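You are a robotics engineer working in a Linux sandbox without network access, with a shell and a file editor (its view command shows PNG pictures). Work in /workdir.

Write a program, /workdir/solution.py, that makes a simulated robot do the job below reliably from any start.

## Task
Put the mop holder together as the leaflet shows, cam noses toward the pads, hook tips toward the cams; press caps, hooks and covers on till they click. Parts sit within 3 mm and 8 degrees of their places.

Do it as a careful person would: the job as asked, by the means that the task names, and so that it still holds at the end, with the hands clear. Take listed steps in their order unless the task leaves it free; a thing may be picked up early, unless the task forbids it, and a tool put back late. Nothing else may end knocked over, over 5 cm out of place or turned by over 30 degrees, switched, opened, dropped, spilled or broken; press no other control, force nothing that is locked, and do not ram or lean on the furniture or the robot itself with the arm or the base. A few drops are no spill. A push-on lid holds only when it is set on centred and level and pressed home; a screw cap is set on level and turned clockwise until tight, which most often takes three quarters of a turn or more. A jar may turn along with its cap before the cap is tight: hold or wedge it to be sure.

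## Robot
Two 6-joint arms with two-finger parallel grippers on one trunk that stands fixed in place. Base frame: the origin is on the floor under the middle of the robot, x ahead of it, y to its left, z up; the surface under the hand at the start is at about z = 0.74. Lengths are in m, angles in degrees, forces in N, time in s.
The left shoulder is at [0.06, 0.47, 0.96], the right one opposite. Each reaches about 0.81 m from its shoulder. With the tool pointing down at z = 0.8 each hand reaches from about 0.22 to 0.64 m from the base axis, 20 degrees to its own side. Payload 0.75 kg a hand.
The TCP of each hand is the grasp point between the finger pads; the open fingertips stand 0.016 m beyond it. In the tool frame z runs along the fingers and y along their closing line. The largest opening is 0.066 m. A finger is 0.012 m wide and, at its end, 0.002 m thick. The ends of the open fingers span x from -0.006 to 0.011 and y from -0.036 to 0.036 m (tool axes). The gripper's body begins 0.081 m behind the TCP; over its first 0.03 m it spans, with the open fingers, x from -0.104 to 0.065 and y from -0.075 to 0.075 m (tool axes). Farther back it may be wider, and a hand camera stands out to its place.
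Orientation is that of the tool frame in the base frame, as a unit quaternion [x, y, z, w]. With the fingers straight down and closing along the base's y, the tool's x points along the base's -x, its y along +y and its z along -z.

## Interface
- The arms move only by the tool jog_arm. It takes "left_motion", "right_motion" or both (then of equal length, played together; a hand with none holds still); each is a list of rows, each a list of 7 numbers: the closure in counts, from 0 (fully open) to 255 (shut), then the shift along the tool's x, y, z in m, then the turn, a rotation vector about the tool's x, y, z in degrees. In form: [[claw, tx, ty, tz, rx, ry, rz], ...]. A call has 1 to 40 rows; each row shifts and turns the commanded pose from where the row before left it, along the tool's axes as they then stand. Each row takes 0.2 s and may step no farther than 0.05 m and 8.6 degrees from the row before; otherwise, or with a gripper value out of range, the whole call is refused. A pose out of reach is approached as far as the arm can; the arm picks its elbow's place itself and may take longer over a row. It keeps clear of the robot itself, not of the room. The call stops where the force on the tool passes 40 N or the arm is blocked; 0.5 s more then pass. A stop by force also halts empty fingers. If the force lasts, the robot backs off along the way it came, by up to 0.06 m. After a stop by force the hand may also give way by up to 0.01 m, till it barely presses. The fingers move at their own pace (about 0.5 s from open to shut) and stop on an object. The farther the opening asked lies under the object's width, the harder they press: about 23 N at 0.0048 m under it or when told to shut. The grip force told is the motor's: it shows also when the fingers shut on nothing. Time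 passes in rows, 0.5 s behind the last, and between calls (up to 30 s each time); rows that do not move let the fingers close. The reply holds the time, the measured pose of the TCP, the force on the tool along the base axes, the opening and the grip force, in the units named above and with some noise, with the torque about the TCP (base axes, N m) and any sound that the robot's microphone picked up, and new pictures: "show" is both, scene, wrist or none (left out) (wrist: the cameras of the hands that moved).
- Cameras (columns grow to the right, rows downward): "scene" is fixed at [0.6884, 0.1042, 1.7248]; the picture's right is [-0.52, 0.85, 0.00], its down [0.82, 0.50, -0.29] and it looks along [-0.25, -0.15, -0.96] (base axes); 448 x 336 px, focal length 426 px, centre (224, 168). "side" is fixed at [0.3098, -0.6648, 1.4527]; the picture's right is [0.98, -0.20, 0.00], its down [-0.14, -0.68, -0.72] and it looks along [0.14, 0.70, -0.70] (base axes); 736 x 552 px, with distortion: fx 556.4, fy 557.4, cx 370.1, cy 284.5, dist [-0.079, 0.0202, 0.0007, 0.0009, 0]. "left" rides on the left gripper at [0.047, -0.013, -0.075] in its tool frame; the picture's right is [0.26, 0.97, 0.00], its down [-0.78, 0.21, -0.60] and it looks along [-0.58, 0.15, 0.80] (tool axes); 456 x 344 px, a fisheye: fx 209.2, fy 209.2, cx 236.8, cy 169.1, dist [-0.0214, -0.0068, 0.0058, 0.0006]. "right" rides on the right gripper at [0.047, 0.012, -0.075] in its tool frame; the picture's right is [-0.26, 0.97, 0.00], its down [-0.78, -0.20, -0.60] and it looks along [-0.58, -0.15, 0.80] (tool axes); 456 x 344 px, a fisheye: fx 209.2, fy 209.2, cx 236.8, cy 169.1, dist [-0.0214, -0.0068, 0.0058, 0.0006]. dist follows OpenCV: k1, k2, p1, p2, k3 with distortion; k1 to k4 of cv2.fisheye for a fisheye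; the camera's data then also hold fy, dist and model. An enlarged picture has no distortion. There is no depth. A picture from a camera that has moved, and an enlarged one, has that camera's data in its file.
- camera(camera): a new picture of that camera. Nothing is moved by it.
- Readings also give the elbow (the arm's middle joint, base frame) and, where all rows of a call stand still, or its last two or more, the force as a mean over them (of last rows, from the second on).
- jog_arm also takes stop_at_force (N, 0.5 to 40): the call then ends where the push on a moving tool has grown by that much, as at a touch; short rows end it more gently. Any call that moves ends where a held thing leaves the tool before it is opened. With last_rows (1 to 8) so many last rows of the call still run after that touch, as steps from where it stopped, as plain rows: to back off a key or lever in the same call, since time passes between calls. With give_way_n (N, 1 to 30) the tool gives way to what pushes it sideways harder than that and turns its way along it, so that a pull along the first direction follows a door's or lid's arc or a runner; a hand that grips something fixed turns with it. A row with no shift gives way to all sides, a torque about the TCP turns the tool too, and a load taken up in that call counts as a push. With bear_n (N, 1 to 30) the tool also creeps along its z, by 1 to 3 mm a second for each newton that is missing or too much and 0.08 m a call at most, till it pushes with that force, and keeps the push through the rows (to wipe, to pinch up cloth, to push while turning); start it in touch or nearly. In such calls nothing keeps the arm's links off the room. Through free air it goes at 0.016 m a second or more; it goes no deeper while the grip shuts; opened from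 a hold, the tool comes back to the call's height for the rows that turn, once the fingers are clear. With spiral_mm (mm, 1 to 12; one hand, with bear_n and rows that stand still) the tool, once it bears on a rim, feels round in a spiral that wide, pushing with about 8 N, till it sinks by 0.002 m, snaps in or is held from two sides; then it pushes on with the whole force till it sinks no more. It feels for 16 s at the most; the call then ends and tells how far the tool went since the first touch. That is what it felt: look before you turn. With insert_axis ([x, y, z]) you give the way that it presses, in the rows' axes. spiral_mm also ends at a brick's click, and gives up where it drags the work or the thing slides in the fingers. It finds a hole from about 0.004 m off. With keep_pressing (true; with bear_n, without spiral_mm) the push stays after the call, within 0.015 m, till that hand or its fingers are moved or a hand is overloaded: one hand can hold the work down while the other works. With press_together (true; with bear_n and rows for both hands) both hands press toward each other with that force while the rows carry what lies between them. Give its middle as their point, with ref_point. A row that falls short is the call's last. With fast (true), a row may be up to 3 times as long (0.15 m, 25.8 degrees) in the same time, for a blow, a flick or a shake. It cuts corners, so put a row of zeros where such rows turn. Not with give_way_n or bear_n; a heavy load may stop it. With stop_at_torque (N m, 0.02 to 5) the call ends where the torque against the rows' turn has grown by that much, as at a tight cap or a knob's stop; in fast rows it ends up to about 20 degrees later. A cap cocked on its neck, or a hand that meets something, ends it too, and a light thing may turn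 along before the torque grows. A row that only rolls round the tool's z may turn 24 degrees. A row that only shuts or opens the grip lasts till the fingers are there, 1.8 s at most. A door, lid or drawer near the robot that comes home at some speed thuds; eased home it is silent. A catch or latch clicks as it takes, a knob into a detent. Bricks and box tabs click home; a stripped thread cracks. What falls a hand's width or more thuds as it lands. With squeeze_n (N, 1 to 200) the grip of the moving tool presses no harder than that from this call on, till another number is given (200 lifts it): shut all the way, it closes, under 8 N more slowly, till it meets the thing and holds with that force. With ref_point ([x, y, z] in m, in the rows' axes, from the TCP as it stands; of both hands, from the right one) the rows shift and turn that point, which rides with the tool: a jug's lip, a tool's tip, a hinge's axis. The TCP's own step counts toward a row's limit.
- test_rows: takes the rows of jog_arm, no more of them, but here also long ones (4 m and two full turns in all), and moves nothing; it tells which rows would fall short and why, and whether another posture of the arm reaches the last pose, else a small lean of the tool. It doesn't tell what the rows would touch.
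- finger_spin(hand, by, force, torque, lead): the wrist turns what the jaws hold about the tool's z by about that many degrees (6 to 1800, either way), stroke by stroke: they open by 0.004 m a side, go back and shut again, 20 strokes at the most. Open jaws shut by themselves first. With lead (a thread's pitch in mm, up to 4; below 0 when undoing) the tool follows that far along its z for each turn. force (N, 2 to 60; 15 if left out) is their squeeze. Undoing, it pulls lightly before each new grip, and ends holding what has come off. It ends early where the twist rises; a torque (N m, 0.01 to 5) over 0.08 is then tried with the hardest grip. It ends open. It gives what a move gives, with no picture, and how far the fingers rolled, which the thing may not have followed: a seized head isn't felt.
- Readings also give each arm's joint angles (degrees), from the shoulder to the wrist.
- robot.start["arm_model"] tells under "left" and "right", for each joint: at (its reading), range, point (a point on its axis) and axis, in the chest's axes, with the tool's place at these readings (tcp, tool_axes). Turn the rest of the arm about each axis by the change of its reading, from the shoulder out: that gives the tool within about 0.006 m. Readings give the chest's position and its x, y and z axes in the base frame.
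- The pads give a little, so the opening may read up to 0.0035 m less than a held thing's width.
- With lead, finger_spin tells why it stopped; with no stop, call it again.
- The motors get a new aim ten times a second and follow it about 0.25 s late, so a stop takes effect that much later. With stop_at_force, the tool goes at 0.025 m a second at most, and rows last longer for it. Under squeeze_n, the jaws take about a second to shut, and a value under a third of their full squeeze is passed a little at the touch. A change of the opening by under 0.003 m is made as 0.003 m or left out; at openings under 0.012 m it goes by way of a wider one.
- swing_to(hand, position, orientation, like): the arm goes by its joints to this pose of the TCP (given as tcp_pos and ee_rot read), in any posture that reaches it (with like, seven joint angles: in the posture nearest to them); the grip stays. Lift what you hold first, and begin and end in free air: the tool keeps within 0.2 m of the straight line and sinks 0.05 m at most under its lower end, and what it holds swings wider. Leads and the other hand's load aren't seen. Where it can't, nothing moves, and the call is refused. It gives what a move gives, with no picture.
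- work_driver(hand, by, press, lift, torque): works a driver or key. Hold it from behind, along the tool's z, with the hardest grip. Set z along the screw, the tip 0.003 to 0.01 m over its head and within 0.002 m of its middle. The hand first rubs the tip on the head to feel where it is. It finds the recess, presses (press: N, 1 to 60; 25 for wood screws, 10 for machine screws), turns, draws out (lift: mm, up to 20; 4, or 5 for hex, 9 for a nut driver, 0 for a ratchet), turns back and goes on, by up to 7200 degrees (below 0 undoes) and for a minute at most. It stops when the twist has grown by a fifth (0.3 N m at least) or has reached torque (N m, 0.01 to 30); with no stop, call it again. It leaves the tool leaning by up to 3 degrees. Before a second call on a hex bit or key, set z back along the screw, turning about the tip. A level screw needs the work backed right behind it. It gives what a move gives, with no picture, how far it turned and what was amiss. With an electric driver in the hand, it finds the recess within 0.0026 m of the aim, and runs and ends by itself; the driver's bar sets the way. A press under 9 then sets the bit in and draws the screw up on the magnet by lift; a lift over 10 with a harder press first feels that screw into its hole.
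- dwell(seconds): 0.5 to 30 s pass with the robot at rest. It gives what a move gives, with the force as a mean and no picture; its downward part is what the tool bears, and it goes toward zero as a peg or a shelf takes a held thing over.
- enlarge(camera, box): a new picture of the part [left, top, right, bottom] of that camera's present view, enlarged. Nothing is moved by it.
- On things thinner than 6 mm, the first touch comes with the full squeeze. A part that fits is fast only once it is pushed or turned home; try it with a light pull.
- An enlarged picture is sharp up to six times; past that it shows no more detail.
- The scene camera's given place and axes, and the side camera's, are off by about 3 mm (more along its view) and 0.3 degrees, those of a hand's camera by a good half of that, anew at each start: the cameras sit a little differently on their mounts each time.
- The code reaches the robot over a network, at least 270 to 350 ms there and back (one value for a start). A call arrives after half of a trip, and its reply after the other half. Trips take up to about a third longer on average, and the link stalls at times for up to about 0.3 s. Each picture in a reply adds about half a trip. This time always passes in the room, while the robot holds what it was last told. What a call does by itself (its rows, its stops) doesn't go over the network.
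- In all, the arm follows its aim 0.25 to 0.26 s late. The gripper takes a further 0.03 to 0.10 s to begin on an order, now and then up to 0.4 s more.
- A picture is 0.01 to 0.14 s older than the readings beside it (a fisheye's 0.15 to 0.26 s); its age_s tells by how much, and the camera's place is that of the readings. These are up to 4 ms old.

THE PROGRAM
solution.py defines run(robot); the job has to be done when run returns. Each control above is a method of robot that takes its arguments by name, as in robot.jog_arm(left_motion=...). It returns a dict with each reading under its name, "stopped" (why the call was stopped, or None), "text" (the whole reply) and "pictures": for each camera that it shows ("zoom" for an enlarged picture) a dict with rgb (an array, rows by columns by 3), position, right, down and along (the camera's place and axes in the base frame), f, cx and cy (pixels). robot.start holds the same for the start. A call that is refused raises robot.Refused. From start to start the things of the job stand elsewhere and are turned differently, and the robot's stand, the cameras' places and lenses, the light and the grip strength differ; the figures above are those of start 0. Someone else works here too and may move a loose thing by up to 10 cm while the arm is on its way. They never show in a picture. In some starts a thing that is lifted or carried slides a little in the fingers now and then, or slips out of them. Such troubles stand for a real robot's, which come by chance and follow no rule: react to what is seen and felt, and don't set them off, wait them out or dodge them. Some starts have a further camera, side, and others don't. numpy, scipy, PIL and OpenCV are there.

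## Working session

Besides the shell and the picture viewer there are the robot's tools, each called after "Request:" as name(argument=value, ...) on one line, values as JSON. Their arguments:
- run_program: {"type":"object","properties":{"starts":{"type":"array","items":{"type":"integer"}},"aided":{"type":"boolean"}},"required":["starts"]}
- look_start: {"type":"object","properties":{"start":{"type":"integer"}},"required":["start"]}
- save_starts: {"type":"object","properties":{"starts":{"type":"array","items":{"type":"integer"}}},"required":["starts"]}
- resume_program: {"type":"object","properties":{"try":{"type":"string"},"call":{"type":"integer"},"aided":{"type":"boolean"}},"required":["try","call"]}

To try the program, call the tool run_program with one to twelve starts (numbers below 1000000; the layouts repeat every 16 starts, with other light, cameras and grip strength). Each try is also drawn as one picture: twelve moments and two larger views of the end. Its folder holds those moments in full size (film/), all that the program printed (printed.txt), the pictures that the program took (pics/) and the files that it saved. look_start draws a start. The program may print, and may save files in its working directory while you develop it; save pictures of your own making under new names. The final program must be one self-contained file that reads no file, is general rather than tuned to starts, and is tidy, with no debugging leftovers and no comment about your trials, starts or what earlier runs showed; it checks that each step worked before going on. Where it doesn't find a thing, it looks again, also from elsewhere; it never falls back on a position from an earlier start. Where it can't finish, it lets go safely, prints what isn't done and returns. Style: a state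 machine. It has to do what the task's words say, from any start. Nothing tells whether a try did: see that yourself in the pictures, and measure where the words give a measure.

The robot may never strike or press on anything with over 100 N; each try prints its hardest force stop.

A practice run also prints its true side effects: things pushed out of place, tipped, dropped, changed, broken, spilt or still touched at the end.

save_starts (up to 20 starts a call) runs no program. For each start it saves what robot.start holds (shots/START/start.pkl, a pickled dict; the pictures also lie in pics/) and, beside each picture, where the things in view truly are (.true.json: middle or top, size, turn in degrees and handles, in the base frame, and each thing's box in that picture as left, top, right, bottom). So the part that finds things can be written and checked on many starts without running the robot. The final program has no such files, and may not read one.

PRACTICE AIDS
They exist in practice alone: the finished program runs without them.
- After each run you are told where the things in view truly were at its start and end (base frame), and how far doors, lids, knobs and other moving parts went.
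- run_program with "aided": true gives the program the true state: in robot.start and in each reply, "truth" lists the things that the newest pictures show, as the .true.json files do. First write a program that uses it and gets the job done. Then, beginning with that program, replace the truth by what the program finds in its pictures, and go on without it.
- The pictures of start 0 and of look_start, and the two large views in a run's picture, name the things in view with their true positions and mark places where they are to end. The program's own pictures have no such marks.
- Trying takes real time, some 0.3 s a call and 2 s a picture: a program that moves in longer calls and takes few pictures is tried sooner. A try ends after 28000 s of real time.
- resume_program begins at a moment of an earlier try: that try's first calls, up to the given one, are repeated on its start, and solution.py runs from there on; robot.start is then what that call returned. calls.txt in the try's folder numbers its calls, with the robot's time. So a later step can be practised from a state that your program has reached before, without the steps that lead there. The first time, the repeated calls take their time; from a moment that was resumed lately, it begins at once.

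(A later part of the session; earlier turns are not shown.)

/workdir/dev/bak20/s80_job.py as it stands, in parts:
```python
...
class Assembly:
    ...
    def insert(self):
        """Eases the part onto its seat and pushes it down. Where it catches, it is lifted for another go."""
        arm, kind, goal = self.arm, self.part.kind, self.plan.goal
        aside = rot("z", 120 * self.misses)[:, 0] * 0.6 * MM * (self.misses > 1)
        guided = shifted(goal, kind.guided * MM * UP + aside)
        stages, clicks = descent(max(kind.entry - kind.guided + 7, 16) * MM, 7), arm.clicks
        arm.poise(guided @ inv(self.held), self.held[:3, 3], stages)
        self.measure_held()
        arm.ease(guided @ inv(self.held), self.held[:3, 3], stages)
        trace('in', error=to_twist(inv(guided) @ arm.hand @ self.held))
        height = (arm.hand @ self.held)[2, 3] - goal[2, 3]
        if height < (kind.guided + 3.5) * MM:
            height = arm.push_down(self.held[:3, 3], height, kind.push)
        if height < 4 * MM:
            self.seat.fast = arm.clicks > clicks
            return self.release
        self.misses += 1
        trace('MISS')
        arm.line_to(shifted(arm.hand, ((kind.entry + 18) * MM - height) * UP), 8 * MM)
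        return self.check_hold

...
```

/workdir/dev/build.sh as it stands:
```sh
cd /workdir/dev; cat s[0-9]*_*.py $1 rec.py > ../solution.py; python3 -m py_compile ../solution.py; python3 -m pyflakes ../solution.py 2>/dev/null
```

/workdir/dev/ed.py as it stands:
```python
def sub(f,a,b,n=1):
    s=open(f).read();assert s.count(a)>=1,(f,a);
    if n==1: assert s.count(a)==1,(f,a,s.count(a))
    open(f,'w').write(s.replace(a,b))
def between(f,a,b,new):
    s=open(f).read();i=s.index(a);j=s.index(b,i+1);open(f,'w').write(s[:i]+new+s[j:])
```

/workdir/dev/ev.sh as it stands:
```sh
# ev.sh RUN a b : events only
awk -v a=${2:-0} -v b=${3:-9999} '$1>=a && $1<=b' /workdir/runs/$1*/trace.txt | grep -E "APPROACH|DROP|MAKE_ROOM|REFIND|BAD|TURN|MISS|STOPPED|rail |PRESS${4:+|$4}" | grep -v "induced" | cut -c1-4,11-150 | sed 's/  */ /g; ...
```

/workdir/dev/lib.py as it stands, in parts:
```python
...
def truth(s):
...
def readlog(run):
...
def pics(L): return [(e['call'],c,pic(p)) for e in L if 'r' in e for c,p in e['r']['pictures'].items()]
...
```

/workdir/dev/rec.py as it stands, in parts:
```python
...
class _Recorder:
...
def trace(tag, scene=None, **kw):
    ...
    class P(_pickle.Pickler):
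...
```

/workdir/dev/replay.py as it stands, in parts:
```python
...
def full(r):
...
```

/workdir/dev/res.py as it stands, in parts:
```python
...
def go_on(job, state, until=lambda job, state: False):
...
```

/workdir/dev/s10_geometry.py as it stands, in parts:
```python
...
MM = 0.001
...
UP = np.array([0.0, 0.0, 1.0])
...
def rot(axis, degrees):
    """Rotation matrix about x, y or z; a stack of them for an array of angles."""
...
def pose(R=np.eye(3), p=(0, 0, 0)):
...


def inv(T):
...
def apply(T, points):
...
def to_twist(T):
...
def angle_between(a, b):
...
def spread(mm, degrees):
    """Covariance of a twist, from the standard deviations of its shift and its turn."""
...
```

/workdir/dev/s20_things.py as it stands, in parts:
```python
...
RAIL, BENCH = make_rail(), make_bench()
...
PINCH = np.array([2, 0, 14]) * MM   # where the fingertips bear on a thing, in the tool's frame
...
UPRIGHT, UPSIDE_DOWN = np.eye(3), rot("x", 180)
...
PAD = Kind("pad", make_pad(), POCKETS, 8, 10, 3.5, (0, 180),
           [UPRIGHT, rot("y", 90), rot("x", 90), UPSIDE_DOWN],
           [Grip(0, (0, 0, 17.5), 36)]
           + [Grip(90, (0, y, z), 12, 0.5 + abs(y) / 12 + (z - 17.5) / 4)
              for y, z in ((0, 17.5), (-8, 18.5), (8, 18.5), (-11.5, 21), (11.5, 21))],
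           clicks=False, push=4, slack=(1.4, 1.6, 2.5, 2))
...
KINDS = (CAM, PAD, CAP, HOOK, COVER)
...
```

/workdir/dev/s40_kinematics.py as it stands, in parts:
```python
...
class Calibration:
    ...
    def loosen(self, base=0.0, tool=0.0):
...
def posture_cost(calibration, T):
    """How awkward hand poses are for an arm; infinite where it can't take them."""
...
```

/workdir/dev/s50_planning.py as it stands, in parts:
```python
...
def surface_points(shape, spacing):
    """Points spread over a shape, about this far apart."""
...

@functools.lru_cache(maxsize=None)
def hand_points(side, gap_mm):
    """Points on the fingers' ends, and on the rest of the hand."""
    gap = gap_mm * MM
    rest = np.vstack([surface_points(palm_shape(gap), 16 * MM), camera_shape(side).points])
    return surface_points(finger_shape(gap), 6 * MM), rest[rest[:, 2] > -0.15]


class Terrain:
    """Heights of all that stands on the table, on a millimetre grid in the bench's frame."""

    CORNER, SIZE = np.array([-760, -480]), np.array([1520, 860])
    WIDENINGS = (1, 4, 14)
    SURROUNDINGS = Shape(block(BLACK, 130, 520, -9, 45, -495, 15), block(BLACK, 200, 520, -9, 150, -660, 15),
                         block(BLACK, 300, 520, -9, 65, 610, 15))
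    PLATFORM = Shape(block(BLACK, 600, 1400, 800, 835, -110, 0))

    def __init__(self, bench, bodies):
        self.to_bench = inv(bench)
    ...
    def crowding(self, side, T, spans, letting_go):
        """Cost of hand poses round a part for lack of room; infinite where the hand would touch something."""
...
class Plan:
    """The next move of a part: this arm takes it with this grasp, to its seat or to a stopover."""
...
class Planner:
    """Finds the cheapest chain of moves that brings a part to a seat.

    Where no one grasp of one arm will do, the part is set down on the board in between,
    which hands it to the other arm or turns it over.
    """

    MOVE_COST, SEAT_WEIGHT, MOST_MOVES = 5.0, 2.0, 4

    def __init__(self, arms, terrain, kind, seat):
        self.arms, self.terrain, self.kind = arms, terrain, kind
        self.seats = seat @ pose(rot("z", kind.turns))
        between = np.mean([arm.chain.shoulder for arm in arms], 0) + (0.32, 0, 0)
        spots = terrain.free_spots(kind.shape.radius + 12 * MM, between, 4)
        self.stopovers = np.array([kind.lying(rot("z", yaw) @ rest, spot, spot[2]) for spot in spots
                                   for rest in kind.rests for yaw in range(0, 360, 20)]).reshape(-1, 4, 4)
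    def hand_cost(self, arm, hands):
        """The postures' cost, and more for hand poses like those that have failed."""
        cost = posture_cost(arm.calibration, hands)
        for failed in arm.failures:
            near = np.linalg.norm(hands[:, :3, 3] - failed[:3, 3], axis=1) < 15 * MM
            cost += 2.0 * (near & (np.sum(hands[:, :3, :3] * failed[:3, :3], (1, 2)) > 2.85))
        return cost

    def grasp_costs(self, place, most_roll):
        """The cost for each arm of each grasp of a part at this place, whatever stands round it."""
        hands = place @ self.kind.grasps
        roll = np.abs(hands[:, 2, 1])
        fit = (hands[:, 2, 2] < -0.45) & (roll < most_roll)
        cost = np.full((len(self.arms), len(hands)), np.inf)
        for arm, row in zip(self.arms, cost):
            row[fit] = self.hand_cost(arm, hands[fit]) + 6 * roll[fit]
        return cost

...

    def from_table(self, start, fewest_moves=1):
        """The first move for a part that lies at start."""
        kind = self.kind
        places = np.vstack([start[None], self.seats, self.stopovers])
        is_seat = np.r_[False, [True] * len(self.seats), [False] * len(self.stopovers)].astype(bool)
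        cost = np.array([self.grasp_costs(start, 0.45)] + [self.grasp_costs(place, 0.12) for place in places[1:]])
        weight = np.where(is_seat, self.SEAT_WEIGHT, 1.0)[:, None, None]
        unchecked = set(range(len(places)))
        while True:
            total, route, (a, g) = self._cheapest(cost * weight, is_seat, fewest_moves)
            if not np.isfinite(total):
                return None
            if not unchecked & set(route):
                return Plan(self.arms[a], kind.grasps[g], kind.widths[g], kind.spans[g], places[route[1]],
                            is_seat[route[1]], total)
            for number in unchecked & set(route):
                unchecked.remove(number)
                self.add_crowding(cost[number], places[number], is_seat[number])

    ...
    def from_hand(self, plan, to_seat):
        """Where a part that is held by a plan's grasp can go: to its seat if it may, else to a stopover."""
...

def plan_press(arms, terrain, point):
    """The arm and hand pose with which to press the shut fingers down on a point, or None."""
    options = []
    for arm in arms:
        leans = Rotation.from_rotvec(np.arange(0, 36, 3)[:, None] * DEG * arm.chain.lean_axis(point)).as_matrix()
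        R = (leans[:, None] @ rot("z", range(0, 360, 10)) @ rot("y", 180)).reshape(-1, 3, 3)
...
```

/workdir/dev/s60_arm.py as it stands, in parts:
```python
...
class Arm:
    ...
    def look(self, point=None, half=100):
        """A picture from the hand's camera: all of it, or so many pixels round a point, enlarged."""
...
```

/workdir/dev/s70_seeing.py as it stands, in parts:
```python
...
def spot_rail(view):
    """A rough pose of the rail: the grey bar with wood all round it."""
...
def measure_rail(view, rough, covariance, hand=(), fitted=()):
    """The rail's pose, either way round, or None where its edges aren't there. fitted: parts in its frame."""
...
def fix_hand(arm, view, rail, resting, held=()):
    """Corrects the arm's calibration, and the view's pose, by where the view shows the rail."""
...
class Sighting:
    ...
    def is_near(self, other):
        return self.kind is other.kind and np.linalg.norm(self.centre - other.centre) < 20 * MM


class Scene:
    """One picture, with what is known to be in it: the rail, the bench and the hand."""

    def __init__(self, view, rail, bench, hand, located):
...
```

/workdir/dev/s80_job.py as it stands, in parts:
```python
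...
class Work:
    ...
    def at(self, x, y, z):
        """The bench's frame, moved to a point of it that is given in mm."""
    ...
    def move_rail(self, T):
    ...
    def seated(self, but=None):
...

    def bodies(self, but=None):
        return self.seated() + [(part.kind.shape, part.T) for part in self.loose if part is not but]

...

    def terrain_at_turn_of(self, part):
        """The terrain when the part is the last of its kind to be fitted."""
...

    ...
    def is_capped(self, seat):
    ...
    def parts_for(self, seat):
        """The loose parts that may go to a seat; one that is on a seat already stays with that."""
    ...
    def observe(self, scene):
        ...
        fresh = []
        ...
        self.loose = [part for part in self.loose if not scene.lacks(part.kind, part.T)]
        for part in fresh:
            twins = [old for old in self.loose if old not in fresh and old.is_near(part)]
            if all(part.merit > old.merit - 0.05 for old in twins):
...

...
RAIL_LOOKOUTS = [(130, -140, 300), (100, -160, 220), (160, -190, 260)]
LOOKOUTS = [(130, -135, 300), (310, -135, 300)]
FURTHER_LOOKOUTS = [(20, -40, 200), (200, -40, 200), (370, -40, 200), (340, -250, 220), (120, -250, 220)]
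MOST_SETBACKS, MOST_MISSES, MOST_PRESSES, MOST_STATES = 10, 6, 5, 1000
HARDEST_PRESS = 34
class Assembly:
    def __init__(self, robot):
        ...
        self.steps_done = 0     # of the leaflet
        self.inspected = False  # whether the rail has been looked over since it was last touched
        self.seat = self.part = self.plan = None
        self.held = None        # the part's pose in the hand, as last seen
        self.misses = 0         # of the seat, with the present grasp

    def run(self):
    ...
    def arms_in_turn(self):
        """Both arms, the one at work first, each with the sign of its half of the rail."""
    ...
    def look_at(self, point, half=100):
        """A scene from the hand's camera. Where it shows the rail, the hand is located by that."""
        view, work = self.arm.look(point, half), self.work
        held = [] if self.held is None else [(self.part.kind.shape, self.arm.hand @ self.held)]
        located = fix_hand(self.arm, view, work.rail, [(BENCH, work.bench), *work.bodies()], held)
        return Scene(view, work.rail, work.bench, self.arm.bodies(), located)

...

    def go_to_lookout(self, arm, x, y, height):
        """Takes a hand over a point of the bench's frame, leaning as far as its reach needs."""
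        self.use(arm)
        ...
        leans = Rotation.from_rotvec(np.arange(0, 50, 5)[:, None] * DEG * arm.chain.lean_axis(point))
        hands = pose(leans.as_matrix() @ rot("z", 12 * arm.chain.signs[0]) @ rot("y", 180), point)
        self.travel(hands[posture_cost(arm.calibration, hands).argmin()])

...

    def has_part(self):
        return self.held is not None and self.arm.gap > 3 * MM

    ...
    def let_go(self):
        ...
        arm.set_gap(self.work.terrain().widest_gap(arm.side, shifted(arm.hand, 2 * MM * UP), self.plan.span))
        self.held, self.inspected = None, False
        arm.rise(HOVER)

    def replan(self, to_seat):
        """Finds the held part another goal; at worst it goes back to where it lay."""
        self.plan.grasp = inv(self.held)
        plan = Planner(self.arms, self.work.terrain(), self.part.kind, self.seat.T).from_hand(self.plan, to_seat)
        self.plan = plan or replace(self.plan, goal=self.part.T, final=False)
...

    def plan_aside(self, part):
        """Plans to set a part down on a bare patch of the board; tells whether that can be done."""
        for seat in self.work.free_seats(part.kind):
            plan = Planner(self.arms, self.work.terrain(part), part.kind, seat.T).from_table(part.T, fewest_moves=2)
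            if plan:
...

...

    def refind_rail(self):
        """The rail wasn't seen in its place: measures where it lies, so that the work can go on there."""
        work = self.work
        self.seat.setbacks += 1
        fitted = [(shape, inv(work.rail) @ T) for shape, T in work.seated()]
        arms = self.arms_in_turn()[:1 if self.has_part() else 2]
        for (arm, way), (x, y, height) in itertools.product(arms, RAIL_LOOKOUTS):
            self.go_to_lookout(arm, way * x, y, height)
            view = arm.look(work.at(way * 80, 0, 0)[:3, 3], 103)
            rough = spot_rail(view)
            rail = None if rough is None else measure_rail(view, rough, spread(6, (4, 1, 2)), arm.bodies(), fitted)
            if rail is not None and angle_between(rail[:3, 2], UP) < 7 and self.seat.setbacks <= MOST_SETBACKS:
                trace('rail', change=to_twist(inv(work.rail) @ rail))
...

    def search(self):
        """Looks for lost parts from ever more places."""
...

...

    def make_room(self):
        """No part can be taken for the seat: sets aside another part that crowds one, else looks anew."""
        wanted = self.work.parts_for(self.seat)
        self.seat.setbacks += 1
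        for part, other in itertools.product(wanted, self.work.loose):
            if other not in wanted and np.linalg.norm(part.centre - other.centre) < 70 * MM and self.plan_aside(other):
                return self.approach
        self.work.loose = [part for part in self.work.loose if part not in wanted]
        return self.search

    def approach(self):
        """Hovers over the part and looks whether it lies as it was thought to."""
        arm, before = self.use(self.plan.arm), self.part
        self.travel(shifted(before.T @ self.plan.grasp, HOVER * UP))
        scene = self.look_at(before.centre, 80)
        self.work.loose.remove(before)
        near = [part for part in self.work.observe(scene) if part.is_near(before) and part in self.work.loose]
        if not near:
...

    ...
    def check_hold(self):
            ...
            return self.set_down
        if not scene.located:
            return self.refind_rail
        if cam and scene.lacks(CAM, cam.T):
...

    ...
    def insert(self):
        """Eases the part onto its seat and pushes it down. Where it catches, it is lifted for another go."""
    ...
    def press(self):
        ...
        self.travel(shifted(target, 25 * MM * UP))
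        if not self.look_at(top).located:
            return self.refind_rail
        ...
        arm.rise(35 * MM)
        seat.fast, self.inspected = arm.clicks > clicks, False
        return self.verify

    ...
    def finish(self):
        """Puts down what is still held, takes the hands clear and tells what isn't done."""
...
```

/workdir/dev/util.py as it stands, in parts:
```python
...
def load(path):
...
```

```bash
cd /workdir/dev && cat > /tmp/p.py <<'EOF'
from ed import *
f='s50_planning.py'
sub(f,'''class Terrain:
    """Heights''','''@functools.lru_cache(maxsize=None)
def shallow_pinches(shape):
    """Grasps from all sides across each axis of a shape, and their widths."""
    points, found = surface_points(shape, 2 * MM) - shape.centre, []
    for axes, tilt, flip in itertools.product((UPRIGHT, rot("z", 90), rot("x", 90)), range(0, 360, 10), (0, 180)):
        R = axes @ rot("y", tilt) @ rot("z", flip)
        x, y, z = (points @ R).T / MM
        for aside, depth in itertools.product((-8, 0, 8), (5, 9)):
            level = z.min(initial=np.inf, where=np.abs(x - aside) < 3) + depth
            pinched = y[np.hypot(x - aside, z - level) < 3]
            if len(pinched) and np.ptp(pinched) > np.ptp(y) - 1:
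                tcp = shape.centre + R @ (np.array([aside, 0, level]) * MM - PINCH)
                found.append((pose(R, tcp), round(np.ptp(y)) * MM))
    return [np.array(column) for column in zip(*found)]


class Terrain:
    """Heights''')
sub(f,'''        """The postures' cost, and more for hand poses like those that have failed."""
        cost = posture_cost(arm.calibration, hands)
''','''        """The postures' cost, and more for fingers that close aslant or hand poses like those that have failed."""
        cost = posture_cost(arm.calibration, hands) + 6 * np.abs(hands[:, 2, 1])
''')
between(f,'    def grasp_costs(self','    def from_table','''    def grasp_costs(self, hands, most_roll):
        """The cost for each arm of each hand pose round a part, whatever stands near it."""
        fit = (hands[:, 2, 2] < -0.45) & (np.abs(hands[:, 2, 1]) < most_roll)
        cost = np.full((len(self.arms), len(hands)), np.inf)
        for arm, row in zip(self.arms, cost):
            row[fit] = self.hand_cost(arm, hands[fit])
        return cost

    def add_crowding(self, cost, hands, spans, letting_go=False):
        for arm, row in zip(self.arms, cost):
            fit = np.isfinite(row)
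            row[fit] += self.terrain.crowding(arm.side, hands[fit], spans[fit], letting_go)
        return cost

    def pickup_cost(self, start):
        hands = start @ self.kind.grasps
        return self.add_crowding(self.grasp_costs(hands, self.MOST_ROLL), hands, self.kind.spans).min()

''')
sub(f,"MOVE_COST, SEAT_WEIGHT, MOST_MOVES = 5.0, 2.0, 4","MOVE_COST, SEAT_WEIGHT, MOST_MOVES, MOST_ROLL = 5.0, 2.0, 4, 0.45")
sub(f,'''        cost = np.array([self.grasp_costs(start, 0.45)] + [self.grasp_costs(place, 0.12) for place in places[1:]])
''','''        cost = np.array([self.grasp_costs(place @ kind.grasps, 0.12 if number else self.MOST_ROLL)
                         for number, place in enumerate(places)])
''')
sub(f,"self.add_crowding(cost[number], places[number], is_seat[number])","self.add_crowding(cost[number], places[number] @ kind.grasps, kind.spans, is_seat[number])")
sub(f,'''

def plan_press(''','''
    def makeshift(self, start):
        """A move to a stopover by any pinch at all, for a part that can't be taken properly where it lies."""
        grasps, widths = shallow_pinches(self.kind.shape)
        cost = self.add_crowding(self.grasp_costs(start @ grasps, self.MOST_ROLL), start @ grasps, widths)
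        cost += np.linalg.norm((grasps @ pose(p=PINCH))[:, :3, 3] - self.kind.shape.centre, axis=1) / (4 * MM)
        cheapest = zip(*np.unravel_index(np.argsort(cost, None)[:min(np.isfinite(cost).sum(), 12)], cost.shape))
        holds = (Plan(self.arms[a], grasps[g], widths[g], widths[g], start, False, cost[a, g]) for a, g in cheapest)
        return next(filter(None, (self.from_hand(hold, to_seat=False) for hold in holds)), None)


def plan_press(''')
f='s80_job.py'
between(f,'    def bodies(self, but=None)','    def terrain_at_turn_of','''    def bodies(self, *but):
        return self.seated() + [(part.kind.shape, part.T) for part in self.loose if part not in but]

    def terrain(self, *but):
        return Terrain(self.bench, [(RAIL, self.rail), *self.bodies(*but)])

''')
sub(f,'''        for part in fresh:
            twins''','''        fresh = [part for part in fresh if not any(part.is_shade_of(other) for other in fresh + self.loose)]
        for part in fresh:
            twins''')
between(f,'    def make_room(self)','    def approach(self)','''    def make_room(self):
        """No part can be taken for the seat: sets one aside, or another that crowds it, or else looks anew."""
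        work, seat = self.work, self.seat
        wanted = work.parts_for(seat)
        seat.setbacks += 1
        for self.part in [] if work.is_capped(seat) else wanted:
            self.plan = self.planner(seat, self.part).makeshift(self.part.T)
            if self.plan:
                return self.approach
        for part, other in itertools.product(wanted, work.loose):
            if other not in wanted and np.linalg.norm(part.centre - other.centre) < 70 * MM:
                if np.isfinite(self.planner(seat, part, other).pickup_cost(part.T)) and self.plan_aside(other):
                    return self.approach
        work.loose = [part for part in work.loose if part not in wanted]
        return self.search

''')
sub(f,'''    def replan(self, to_seat):''','''    def planner(self, seat, *lifted):
        return Planner(self.arms, self.work.terrain(*lifted), seat.kind, seat.T)

    def replan(self, to_seat):''')
sub(f,"plan = Planner(self.arms, self.work.terrain(), self.part.kind, self.seat.T).from_hand(self.plan, to_seat)","plan = self.planner(self.seat).from_hand(self.plan, to_seat)")
sub(f,"plan = Planner(self.arms, self.work.terrain(part), part.kind, seat.T).from_table(part.T, fewest_moves=2)","plan = self.planner(seat, part).from_table(part.T, fewest_moves=2)")
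f='s70_seeing.py'
sub(f,'''np.linalg.norm(self.centre - other.centre) < 20 * MM
''','''np.linalg.norm(self.centre - other.centre) < 20 * MM

    def is_shade_of(self, other):
        """Whether this is only another part's dark side, taken for a pad."""
        return self.kind is PAD and other.kind is not PAD and np.linalg.norm(self.centre - other.centre) < 12 * MM
''')
EOF
cp /tmp/p.py p_tmp.py && python3 p_tmp.py && rm p_tmp.py
cat > snap.py <<'EOF'
from lib import *
import io,base64,zlib
def restore(text):
    class Un(pickle.Unpickler):
        def persistent_load(s,p): return globals()[p[1]] if p[0]=='global' else None
    return Un(io.BytesIO(zlib.decompress(base64.b64decode(text)))).load()
def snaps(run,state=None): return [(e['call'],restore(e['text'])[0]) for e in readlog(run) if e['tag']=='snap' and state in(None,e['state'])]
EOF
cat > m1.py <<'EOF'
from snap import *
for k in KINDS:
    t=time.time();g,w=shallow_pinches(k.shape);print(k.name,len(g),np.unique(w*1000,return_counts=True),time.time()-t)
for run in('021_start64','021_start76','021_start67'):
    for c,j in snaps(run,'make_room'):
        for p in j.work.parts_for(j.seat):
            t=time.time();pl=j.planner(j.seat,p).makeshift(p.T);L=inv(j.work.rail)@p.T
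            print(run,c,p.kind.name,apply(inv(j.work.rail),p.centre)*1000,L[2,:3],end=' ')
            if pl: H=p.T@pl.grasp;print(pl.arm.side,pl.width,'%.1f'%pl.cost,H[2,:3],apply(pl.grasp,PINCH)*1000,pl.goal[2,:3],'%.1fs'%(time.time()-t))
            else: print(None)
EOF
python3 m1.py
```

```text
cam 706 (array([23., 28., 39.]), array([432, 158, 116])) 0.07668232917785645
pad 1272 (array([12., 28., 36.]), array([432, 408, 432])) 0.06459736824035645
cap 656 (array([14., 21.]), array([288, 368])) 0.05207705497741699
hook 578 (array([12., 61.]), array([398, 180])) 0.060300350189208984
cover 1296 (array([15., 24., 25., 57.]), array([432,  36, 396, 432])) 0.08250641822814941
021_start64 326 pad [156.11  23.57  19.01] [-1. -0.  0.] right 0.036000000000000004 2.0 [ 0.18  0.   -0.98] [-1.38  0.   13.91] [-1.  0.  0.] 0.1s
021_start64 330 pad [156.46  23.25  21.42] [0.43 0.83 0.35] right 0.028 3.1 [-0.36  0.35 -0.86] [ 0.54  0.46 14.15] [0. 1. 0.] 0.1s
021_start64 333 pad [156.73  24.38  13.81] [-1. -0. -0.] right 0.036000000000000004 5.0 [ 0.64 -0.   -0.77] [-3.45  0.    6.6 ] [0. 0. 1.] 0.0s
021_start64 336 pad [156.28  25.29  13.99] [-1.  0. -0.] right 0.036000000000000004 5.0 [ 0.64 -0.   -0.77] [-3.29  0.   21.83] [-1.  0.  0.] 0.0s
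021_start64 339 pad [156.42  23.69  21.21] [0.45 0.82 0.35] right 0.028 3.0 [-0.34  0.35 -0.87] [ 0.54  0.46 14.15] [0. 1. 0.] 0.0s
021_start76 234 cam [-145.44  -67.21   12.44] [-0.35  0.94 -0.  ] right 0.023 1.4 [-0.19 -0.   -0.98] [ 4.6   5.13 12.  ] [-0.35  0.94  0.  ] 0.1s
021_start76 238 cam [-145.17  -67.67   12.04] [-0.35  0.94  0.  ] left 0.023 1.5 [-0.19  0.   -0.98] [ 4.6   5.13 12.  ] [-0.35  0.94  0.  ] 0.0s
021_start76 241 cam [-142.2   -68.5    11.91] [-0.35  0.94 -0.  ] left 0.023 1.5 [-0.19 -0.   -0.98] [ 4.6   5.13 12.  ] [-0.35  0.94  0.  ] 0.0s
021_start76 244 cam [-141.11  -69.27   11.85] [-0.35  0.94 -0.  ] left 0.023 1.5 [-0.19 -0.   -0.98] [ 4.6   5.13 12.  ] [-0.35  0.94  0.  ] 0.0s
021_start76 247 cam [-142.51  -67.71   11.94] [-0.35  0.94  0.  ] right 0.023 1.4 [-0.19  0.   -0.98] [ 4.6   5.13 12.  ] [-0.35  0.94  0.  ] 0.0s
021_start67 382 pad [303.69 -97.67  32.65] [ 0.01  0.88 -0.47] right 0.012 6.2 [-0.47 -0.01 -0.88] [ 0.   12.9  22.15] [0. 1. 0.] 0.1s
021_start67 382 pad [242.41 -98.17  32.23] [-0.01  0.97  0.25] right 0.028 4.5 [-0.32 -0.25 -0.91] [-3.38  9.28 14.15] [0. 1. 0.] 0.0s
021_start67 382 pad [-60.32  14.25  23.41] [ 0.67 -0.02 -0.74] left 0.036000000000000004 0.5 [-0.14 -0.02 -0.99] [ 0.94  0.   13.36] [ 0.  0. -1.] 0.1s
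021_start67 418 pad [-60.32  14.25  23.41] [ 0.67 -0.02 -0.74] left 0.036000000000000004 0.5 [-0.14 -0.02 -0.99] [ 0.94  0.   13.36] [ 0.  0. -1.] 0.0s
```

```bash
cd /workdir/dev && cat > /tmp/l.py <<'EOF'
import sys;sys.path.insert(0,'/workdir/dev')
from lib import *
for s in range(16):
    try: rail,o=truth(s)
    except Exception as e: print(s,e);continue
    print(s,[(k.name,x['tilt']) for k,T,x in o if x['tilt']>10])
EOF
python3 /tmp/l.py; ls ../runs | tr '\n' ' '
```

```text
0 []
1 [('cover', 19)]
2 []
3 []
4 [('cover', 17)]
5 []
6 []
7 [('cover', 17)]
8 [('pad', 112)]
9 []
10 [('cap', 36)]
11 [('pad', 90)]
12 []
13 []
14 []
15 []
002_start0 003_start0 004_start0 005_start1 006_start16 006_start17 006_start18 006_start19 006_start20 006_start24 006_start25 006_start26 006_start27 006_start28 007_start32 008_start32 009_start32 010_start32 011_start32 012_start32 013_start32 014_start33 014_start34 014_start40 015_start33 015_start34 015_start36 015_start41 015_start42 015_start44 016_start42 017_start42 018_start42 019_start41 020_start41 020_start42 020_start51 020_start53 020_start54 020_start55 020_start57 020_start58 020_start59 020_start61 020_start62 020_start63 021_start64 021_start66 021_start67 021_start70 021_start73 021_start76 
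```

```bash
cd /workdir/dev && cat > p_tmp.py <<'EOF'
from ed import *
f='s80_job.py'
between(f,'    def refind_rail(self)','    def search(self)','''    def refind_rail(self):
        """The rail wasn't seen in its place: looks from elsewhere, and follows it if it has been moved."""
        self.seat.setbacks += 1
        arms = self.arms_in_turn()[:1 if self.has_part() else 2]
        for (arm, way), (x, y, height) in itertools.product(arms, REFINDING_LOOKOUTS):
            self.go_to_lookout(arm, way * x, y, height)
            if self.look_at(self.work.at(way * x, 0, 0)[:3, 3]).located or self.follow_rail():
                self.rail_checked = True
                return self.replan(to_seat=True) if self.has_part() else self.inspect
        return None

''')
sub(f,'''    def has_part(self):''','''    def doubts_rail(self, scene):
        return not (scene.located or self.rail_checked)

    def follow_rail(self):
        """Measures the rail anew in the hand camera's whole view; tells whether it was found, lying flat."""
        work, view = self.work, self.arm.look()
        rough, fitted = spot_rail(view), [(shape, inv(work.rail) @ T) for shape, T in work.seated()]
        if rough is None:
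            return False
        rail = measure_rail(view, rough, spread(6, (4, 1, 2)), self.arm.bodies() + self.load(), fitted)
        if rail is None or angle_between(rail[:3, 2], UP) > 7:
            return False
        trace('rail', change=to_twist(inv(work.rail) @ rail))
        work.move_rail(rail)
        for arm in self.arms:
            arm.calibration.loosen(base=spread(2, 0.2))
        return True

    def load(self):
        return [] if self.held is None else [(self.part.kind.shape, self.arm.hand @ self.held)]

    def has_part(self):''')
sub(f,'''        held = [] if self.held is None else [(self.part.kind.shape, self.arm.hand @ self.held)]
        located = fix_hand(self.arm, view, work.rail, [(BENCH, work.bench), *work.bodies()], held)
''','''        located = fix_hand(self.arm, view, work.rail, [(BENCH, work.bench), *work.bodies()], self.load())
''')
sub(f,'''        self.inspected = False  # whether the rail has been looked over since it was last touched
''','''        self.inspected = self.rail_checked = False   # since the rail was last touched
''')
sub(f,'''        self.held, self.inspected = None, False
''','''        self.held = None
        self.inspected = self.rail_checked = False
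''')
sub(f,'''        seat.fast, self.inspected = arm.clicks > clicks, False
''','''        seat.fast = arm.clicks > clicks
        self.inspected = self.rail_checked = False
''')
sub(f,'''        if not scene.located:
            return self.refind_rail''','''        if self.doubts_rail(scene):
            return self.refind_rail''',2)
sub(f,'''            if not scene.located:
                return self.refind_rail''','''            if self.doubts_rail(scene):
                return self.refind_rail''')
sub(f,"if not self.look_at(top).located:","if self.doubts_rail(self.look_at(top)):")
sub(f,"LOOKOUTS = [(130, -135, 300)","REFINDING_LOOKOUTS = [(90, -110, 280), (60, -60, 200), (130, -30, 150), (90, -190, 240)]\nLOOKOUTS = [(130, -135, 300)")
EOF
python3 p_tmp.py && rm p_tmp.py; grep -n "located" s80_job.py; sh ev.sh 021_start66 900; python3 - <<'EOF'
import sys;sys.path.insert(0,'/workdir/dev')
from show import *
L=readlog('021_start66');P=[(c,n,p) for c,n,p in pics(L) if c>=947]
print([(c,n) for c,n,p in P])
cv2.imwrite('/tmp/a.png',np.hstack([cv2.resize(p['rgb'],(int(220*p['rgb'].shape[1]/p['rgb'].shape[0]),220),interpolation=cv2.INTER_AREA) for c,n,p in P[:4]])[...,::-1])
EOF
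```

```text
192:        """A scene from the hand's camera. Where it shows the rail, the hand is located by that."""
194:        located = fix_hand(self.arm, view, work.rail, [(BENCH, work.bench), *work.bodies()], self.load())
195:        return Scene(view, work.rail, work.bench, self.arm.bodies(), located)
217:        return not (scene.located or self.rail_checked)
261:        trace('held', seen=seen, scene=scene, change=to_twist(inv(expected) @ arm.hand @ self.held), fixed=scene.located, chi=seen.weighed_against(expected, steady)[1])
331:                if scene.located:
348:            if self.look_at(self.work.at(way * x, 0, 0)[:3, 3]).located or self.follow_rail():
420:        trace('hover', seen=self.part, scene=scene, change=to_twist(inv(before.T) @ self.part.T), fixed=scene.located)
| 900 A cover [-234 124 7] -> 167 S left c14.1 w25 tilt 35>35| 927 A cover [ 0 -140 7] -> 167 right c6.1 w58 tilt 0>0| 947 REFIND_RAIL 
[(947, 'zoom'), (951, 'zoom'), (954, 'zoom'), (957, 'zoom')]
```

View /tmp/a.png

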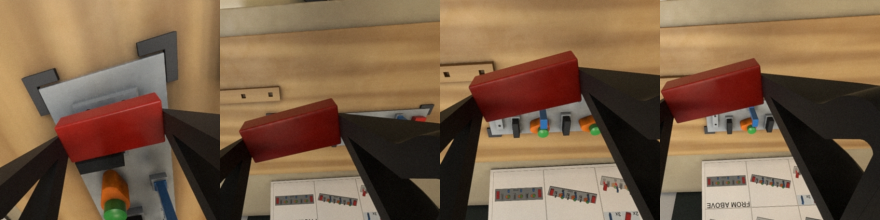

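```bash
cd /workdir/dev && cat > p_tmp.py <<'EOF'
from ed import *
f='s80_job.py'
sub(f,"REFINDING_LOOKOUTS = [(90, -110, 280), (60, -60, 200), (130, -30, 150), (90, -190, 240)]\n","")
sub(f,"MOST_SETBACKS, MOST_MISSES,","# With the fingers pointing at the rail, the camera sees it past a held part.\nPOINTING_LOOKOUTS = [(80, 0, 0, 260), (110, 0, 0, 150), (60, 50, 0, 300), (60, -50, 0, 300)]\nMOST_SETBACKS, MOST_MISSES,")
sub(f,'''    def go_to_lookout(self, arm, x, y, height):
        """Takes a hand over a point of the bench's frame, leaning as far as its reach needs."""''','''    def go_to_lookout(self, arm, x, y, height, short=0):
        """Takes a hand to a point of the bench's frame, or so far short of it, leaning as its reach needs."""''')
sub(f,'''        hands = pose(leans.as_matrix() @ rot("z", 12 * arm.chain.signs[0]) @ rot("y", 180), point)
''','''        R = leans.as_matrix() @ rot("z", 12 * arm.chain.signs[0]) @ rot("y", 180)
        hands = pose(R, point - short * MM * R[..., 2])
''')
sub(f,'''        for (arm, way), (x, y, height) in itertools.product(arms, REFINDING_LOOKOUTS):
            self.go_to_lookout(arm, way * x, y, height)
''','''        for (arm, way), (x, *rest) in itertools.product(arms, POINTING_LOOKOUTS):
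            self.go_to_lookout(arm, way * x, *rest)
''')
EOF
python3 p_tmp.py && rm p_tmp.py
cat > x3.py <<'EOF'
def experiment(job, state):
    job.rail_checked = False
    state = go_on(job, state, lambda j, s: s == j.insert)
    # pretend that the rail was thought to be elsewhere
    job.work.move_rail(job.work.rail @ pose(rot('z', 6), (0.02, 0.03, 0))); job.rail_checked = False
    state = go_on(job, job.replan(True), lambda j, s: s == j.inspect)
    job.work.move_rail(job.work.rail @ pose(rot('z', -4), (-0.03, -0.02, 0)))
    go_on(job, state); job.finish()
EOF
python3 res.py 021_start66 947 x3.py
```

```text
['refind_rail']
```

Request:
resume_program(try="021_start66", call=947, aided=true)

```text
start 66: the program ran to its end; ended at 1577 s after 58 calls; force stops 0; side effects: none; picture: runs/022_start66/film.png
truly, at the start (base frame, m): grip cam middle [0.494, 0.343, 0.761], turned 153.0 degrees; grip pad middle [0.64, -0.01, 0.763], turned 28.0 degrees; grip cam middle [0.506, 0.184, 0.761], turned -55.0 degrees; grip pad middle [0.381, -0.259, 0.763], turned 55.0 degrees; grip cam middle [0.669, 0.243, 0.761], turned 121.0 degrees; grip pad middle [0.551, -0.29, 0.763], turned 95.0 degrees; cam cap middle [0.592, 0.21, 0.756], turned -29.0 degrees; cam cap middle [0.608, 0.357, 0.756], turned 41.0 degrees; cam cap middle [0.441, 0.305, 0.756], turned -122.0 degrees; tool hook middle [0.47, -0.235, 0.782], turned -90.0 degrees; tool hook middle [0.47, -0.295, 0.782], turned -90.0 degrees; tool hook middle [0.47, -0.355, 0.782], turned -90.0 degrees; screw cover middle [0.689, 0.18, 0.756], turned 78.0 degrees; screw cover middle [0.439, -0.126, 0.756], turned 119.0 degrees; mop holder work board middle [0.535, -0.055, 0.751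], turned -90.0 degrees; holder rail middle [0.565, -0.055, 0.769], turned -90.0 degrees
truly, at the end (base frame, m): grip cam middle [0.581, -0.14, 0.769], turned -89.0 degrees; grip pad middle [0.579, 0.013, 0.771], turned 90.0 degrees; grip cam middle [0.581, -0.04, 0.769], turned -88.0 degrees; grip pad middle [0.579, -0.088, 0.771], turned 89.0 degrees; grip cam middle [0.581, 0.06, 0.769], turned -90.0 degrees; grip pad middle [0.58, -0.187, 0.771], turned 90.0 degrees; cam cap middle [0.581, -0.135, 0.789], turned -73.0 degrees; cam cap middle [0.58, 0.065, 0.789], turned -75.0 degrees; cam cap middle [0.581, -0.035, 0.789], turned 172.0 degrees; tool hook middle [0.539, 0.065, 0.785], turned -89.0 degrees; tool hook middle [0.54, -0.035, 0.785], turned -90.0 degrees; tool hook middle [0.54, -0.135, 0.785], turned -90.0 degrees; screw cover middle [0.565, -0.222, 0.765], turned 90.0 degrees; screw cover middle [0.564, 0.112, 0.765], turned 89.0 degrees; glass spray bottle middle [0.386, 0.655, 0.816], turned -78.0 degrees; folded blue t-shirt middle [0.48, -0.61, 0.771], turned -89.0 degrees
```

```bash
cd /workdir/dev && cat ../runs/022*/printed.txt | tail -5; grep -v -E "ease|push" ../runs/022*/trace.txt | cut -c1-110 | head -50
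```

```text
 947    0s REFIND_RAIL 
 951 1475s       fix cha=[0.2 0.2 0.3 -0.2 0.2 -0.0]
 951 1475s CARRY 
 953 1483s CHECK_HOLD 
 954 1483s     held o0.93 s0.87 v1.00 cha=[0.1 -0.0 -0.2 -0.3 0.5 -0.1] fixed=False chi=0.36
 954 1483s CARRY 
 957 1492s CHECK_HOLD 
 958 1492s     held o0.95 s0.83 v0.99 cha=[0.0 -0.0 0.1 -0.2 -1.0 0.0] fixed=False chi=0.87
 958 1492s REFIND_RAIL 
 963 1502s     rail cha=[-22.4 -27.2 -0.3 -0.5 0.2 -5.9]
 963 1502s CARRY 
 965 1511s CHECK_HOLD 
 966 1511s       fix cha=[0.2 -0.6 0.8 -0.2 -0.0 0.1]
 966 1511s     held o0.93 s0.84 v1.00 cha=[0.0 -0.0 -0.0 -0.1 0.8 -0.1] fixed=True chi=0.52
 966 1511s INSERT 
 969 1514s       fix cha=[-0.5 -0.3 -0.3 -0.1 0.3 -0.0]
 969 1514s     held o0.93 s0.89 v1.00 cha=[0.1 0.0 -0.1 0.0 -0.5 -0.0] fixed=True chi=0.23
 976 1523s     in err=[0.2 -0.2 0.4 -0.5 -1.1 0.1]
 978 1526s     HEARD snap STOP None
 979 1528s RELEASE 
 982 1532s VERIFY 
 984 1533s       fix cha=[0.0 -0.0 -0.0 -0.1 -0.0 -0.0]
 984 1533s CHOOSE 
 984 1533s INSPECT 
 988 1542s REFIND_RAIL 
 993 1546s     rail cha=[26.0 20.8 0.8 -0.5 0.4 4.2]
 993 1546s INSPECT 
 996 1552s       fix cha=[-2.9 1.1 -0.6 -0.1 0.3 -0.1]
 996 1552s     review kind=cam o0.79 s0.94 v0.48 misfit=[0.0 0.3 0.6 1.0] rival=0.01
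 996 1552s     review kind=pad o0.86 s0.86 v0.88 misfit=[0.2 0.2 0.4 0.3] rival=0.01
 996 1552s     review kind=pad o0.77 s0.94 v0.87 misfit=[0.3 0.1 0.4 0.7] rival=0.02
1002 1568s       fix cha=[-2.8 1.1 0.2 0.0 0.3 0.0]
1002 1568s     review kind=cam o0.84 s0.90 v0.51 misfit=[0.4 0.2 0.7 0.6] rival=0.04
1002 1568s     review kind=cam o0.75 s0.91 v0.47 misfit=[0.2 0.3 0.4 1.3] rival=0.02
1002 1568s     review kind=pad o0.72 s0.92 v0.89 misfit=[0.1 0.4 0.4 0.2] rival=0.00
1002 1568s CHOOSE 
1002 1568s NEXT_STEP 
```

```bash
cd /workdir/dev && sh build.sh; mkdir -p bak22 && cp s[0-9]*_*.py bak22/; df -h /workdir | tail -1; du -sh ../runs
```

```text
/dev/vda        252G  3.6G   78G   5% /
2.1G	../runs
```

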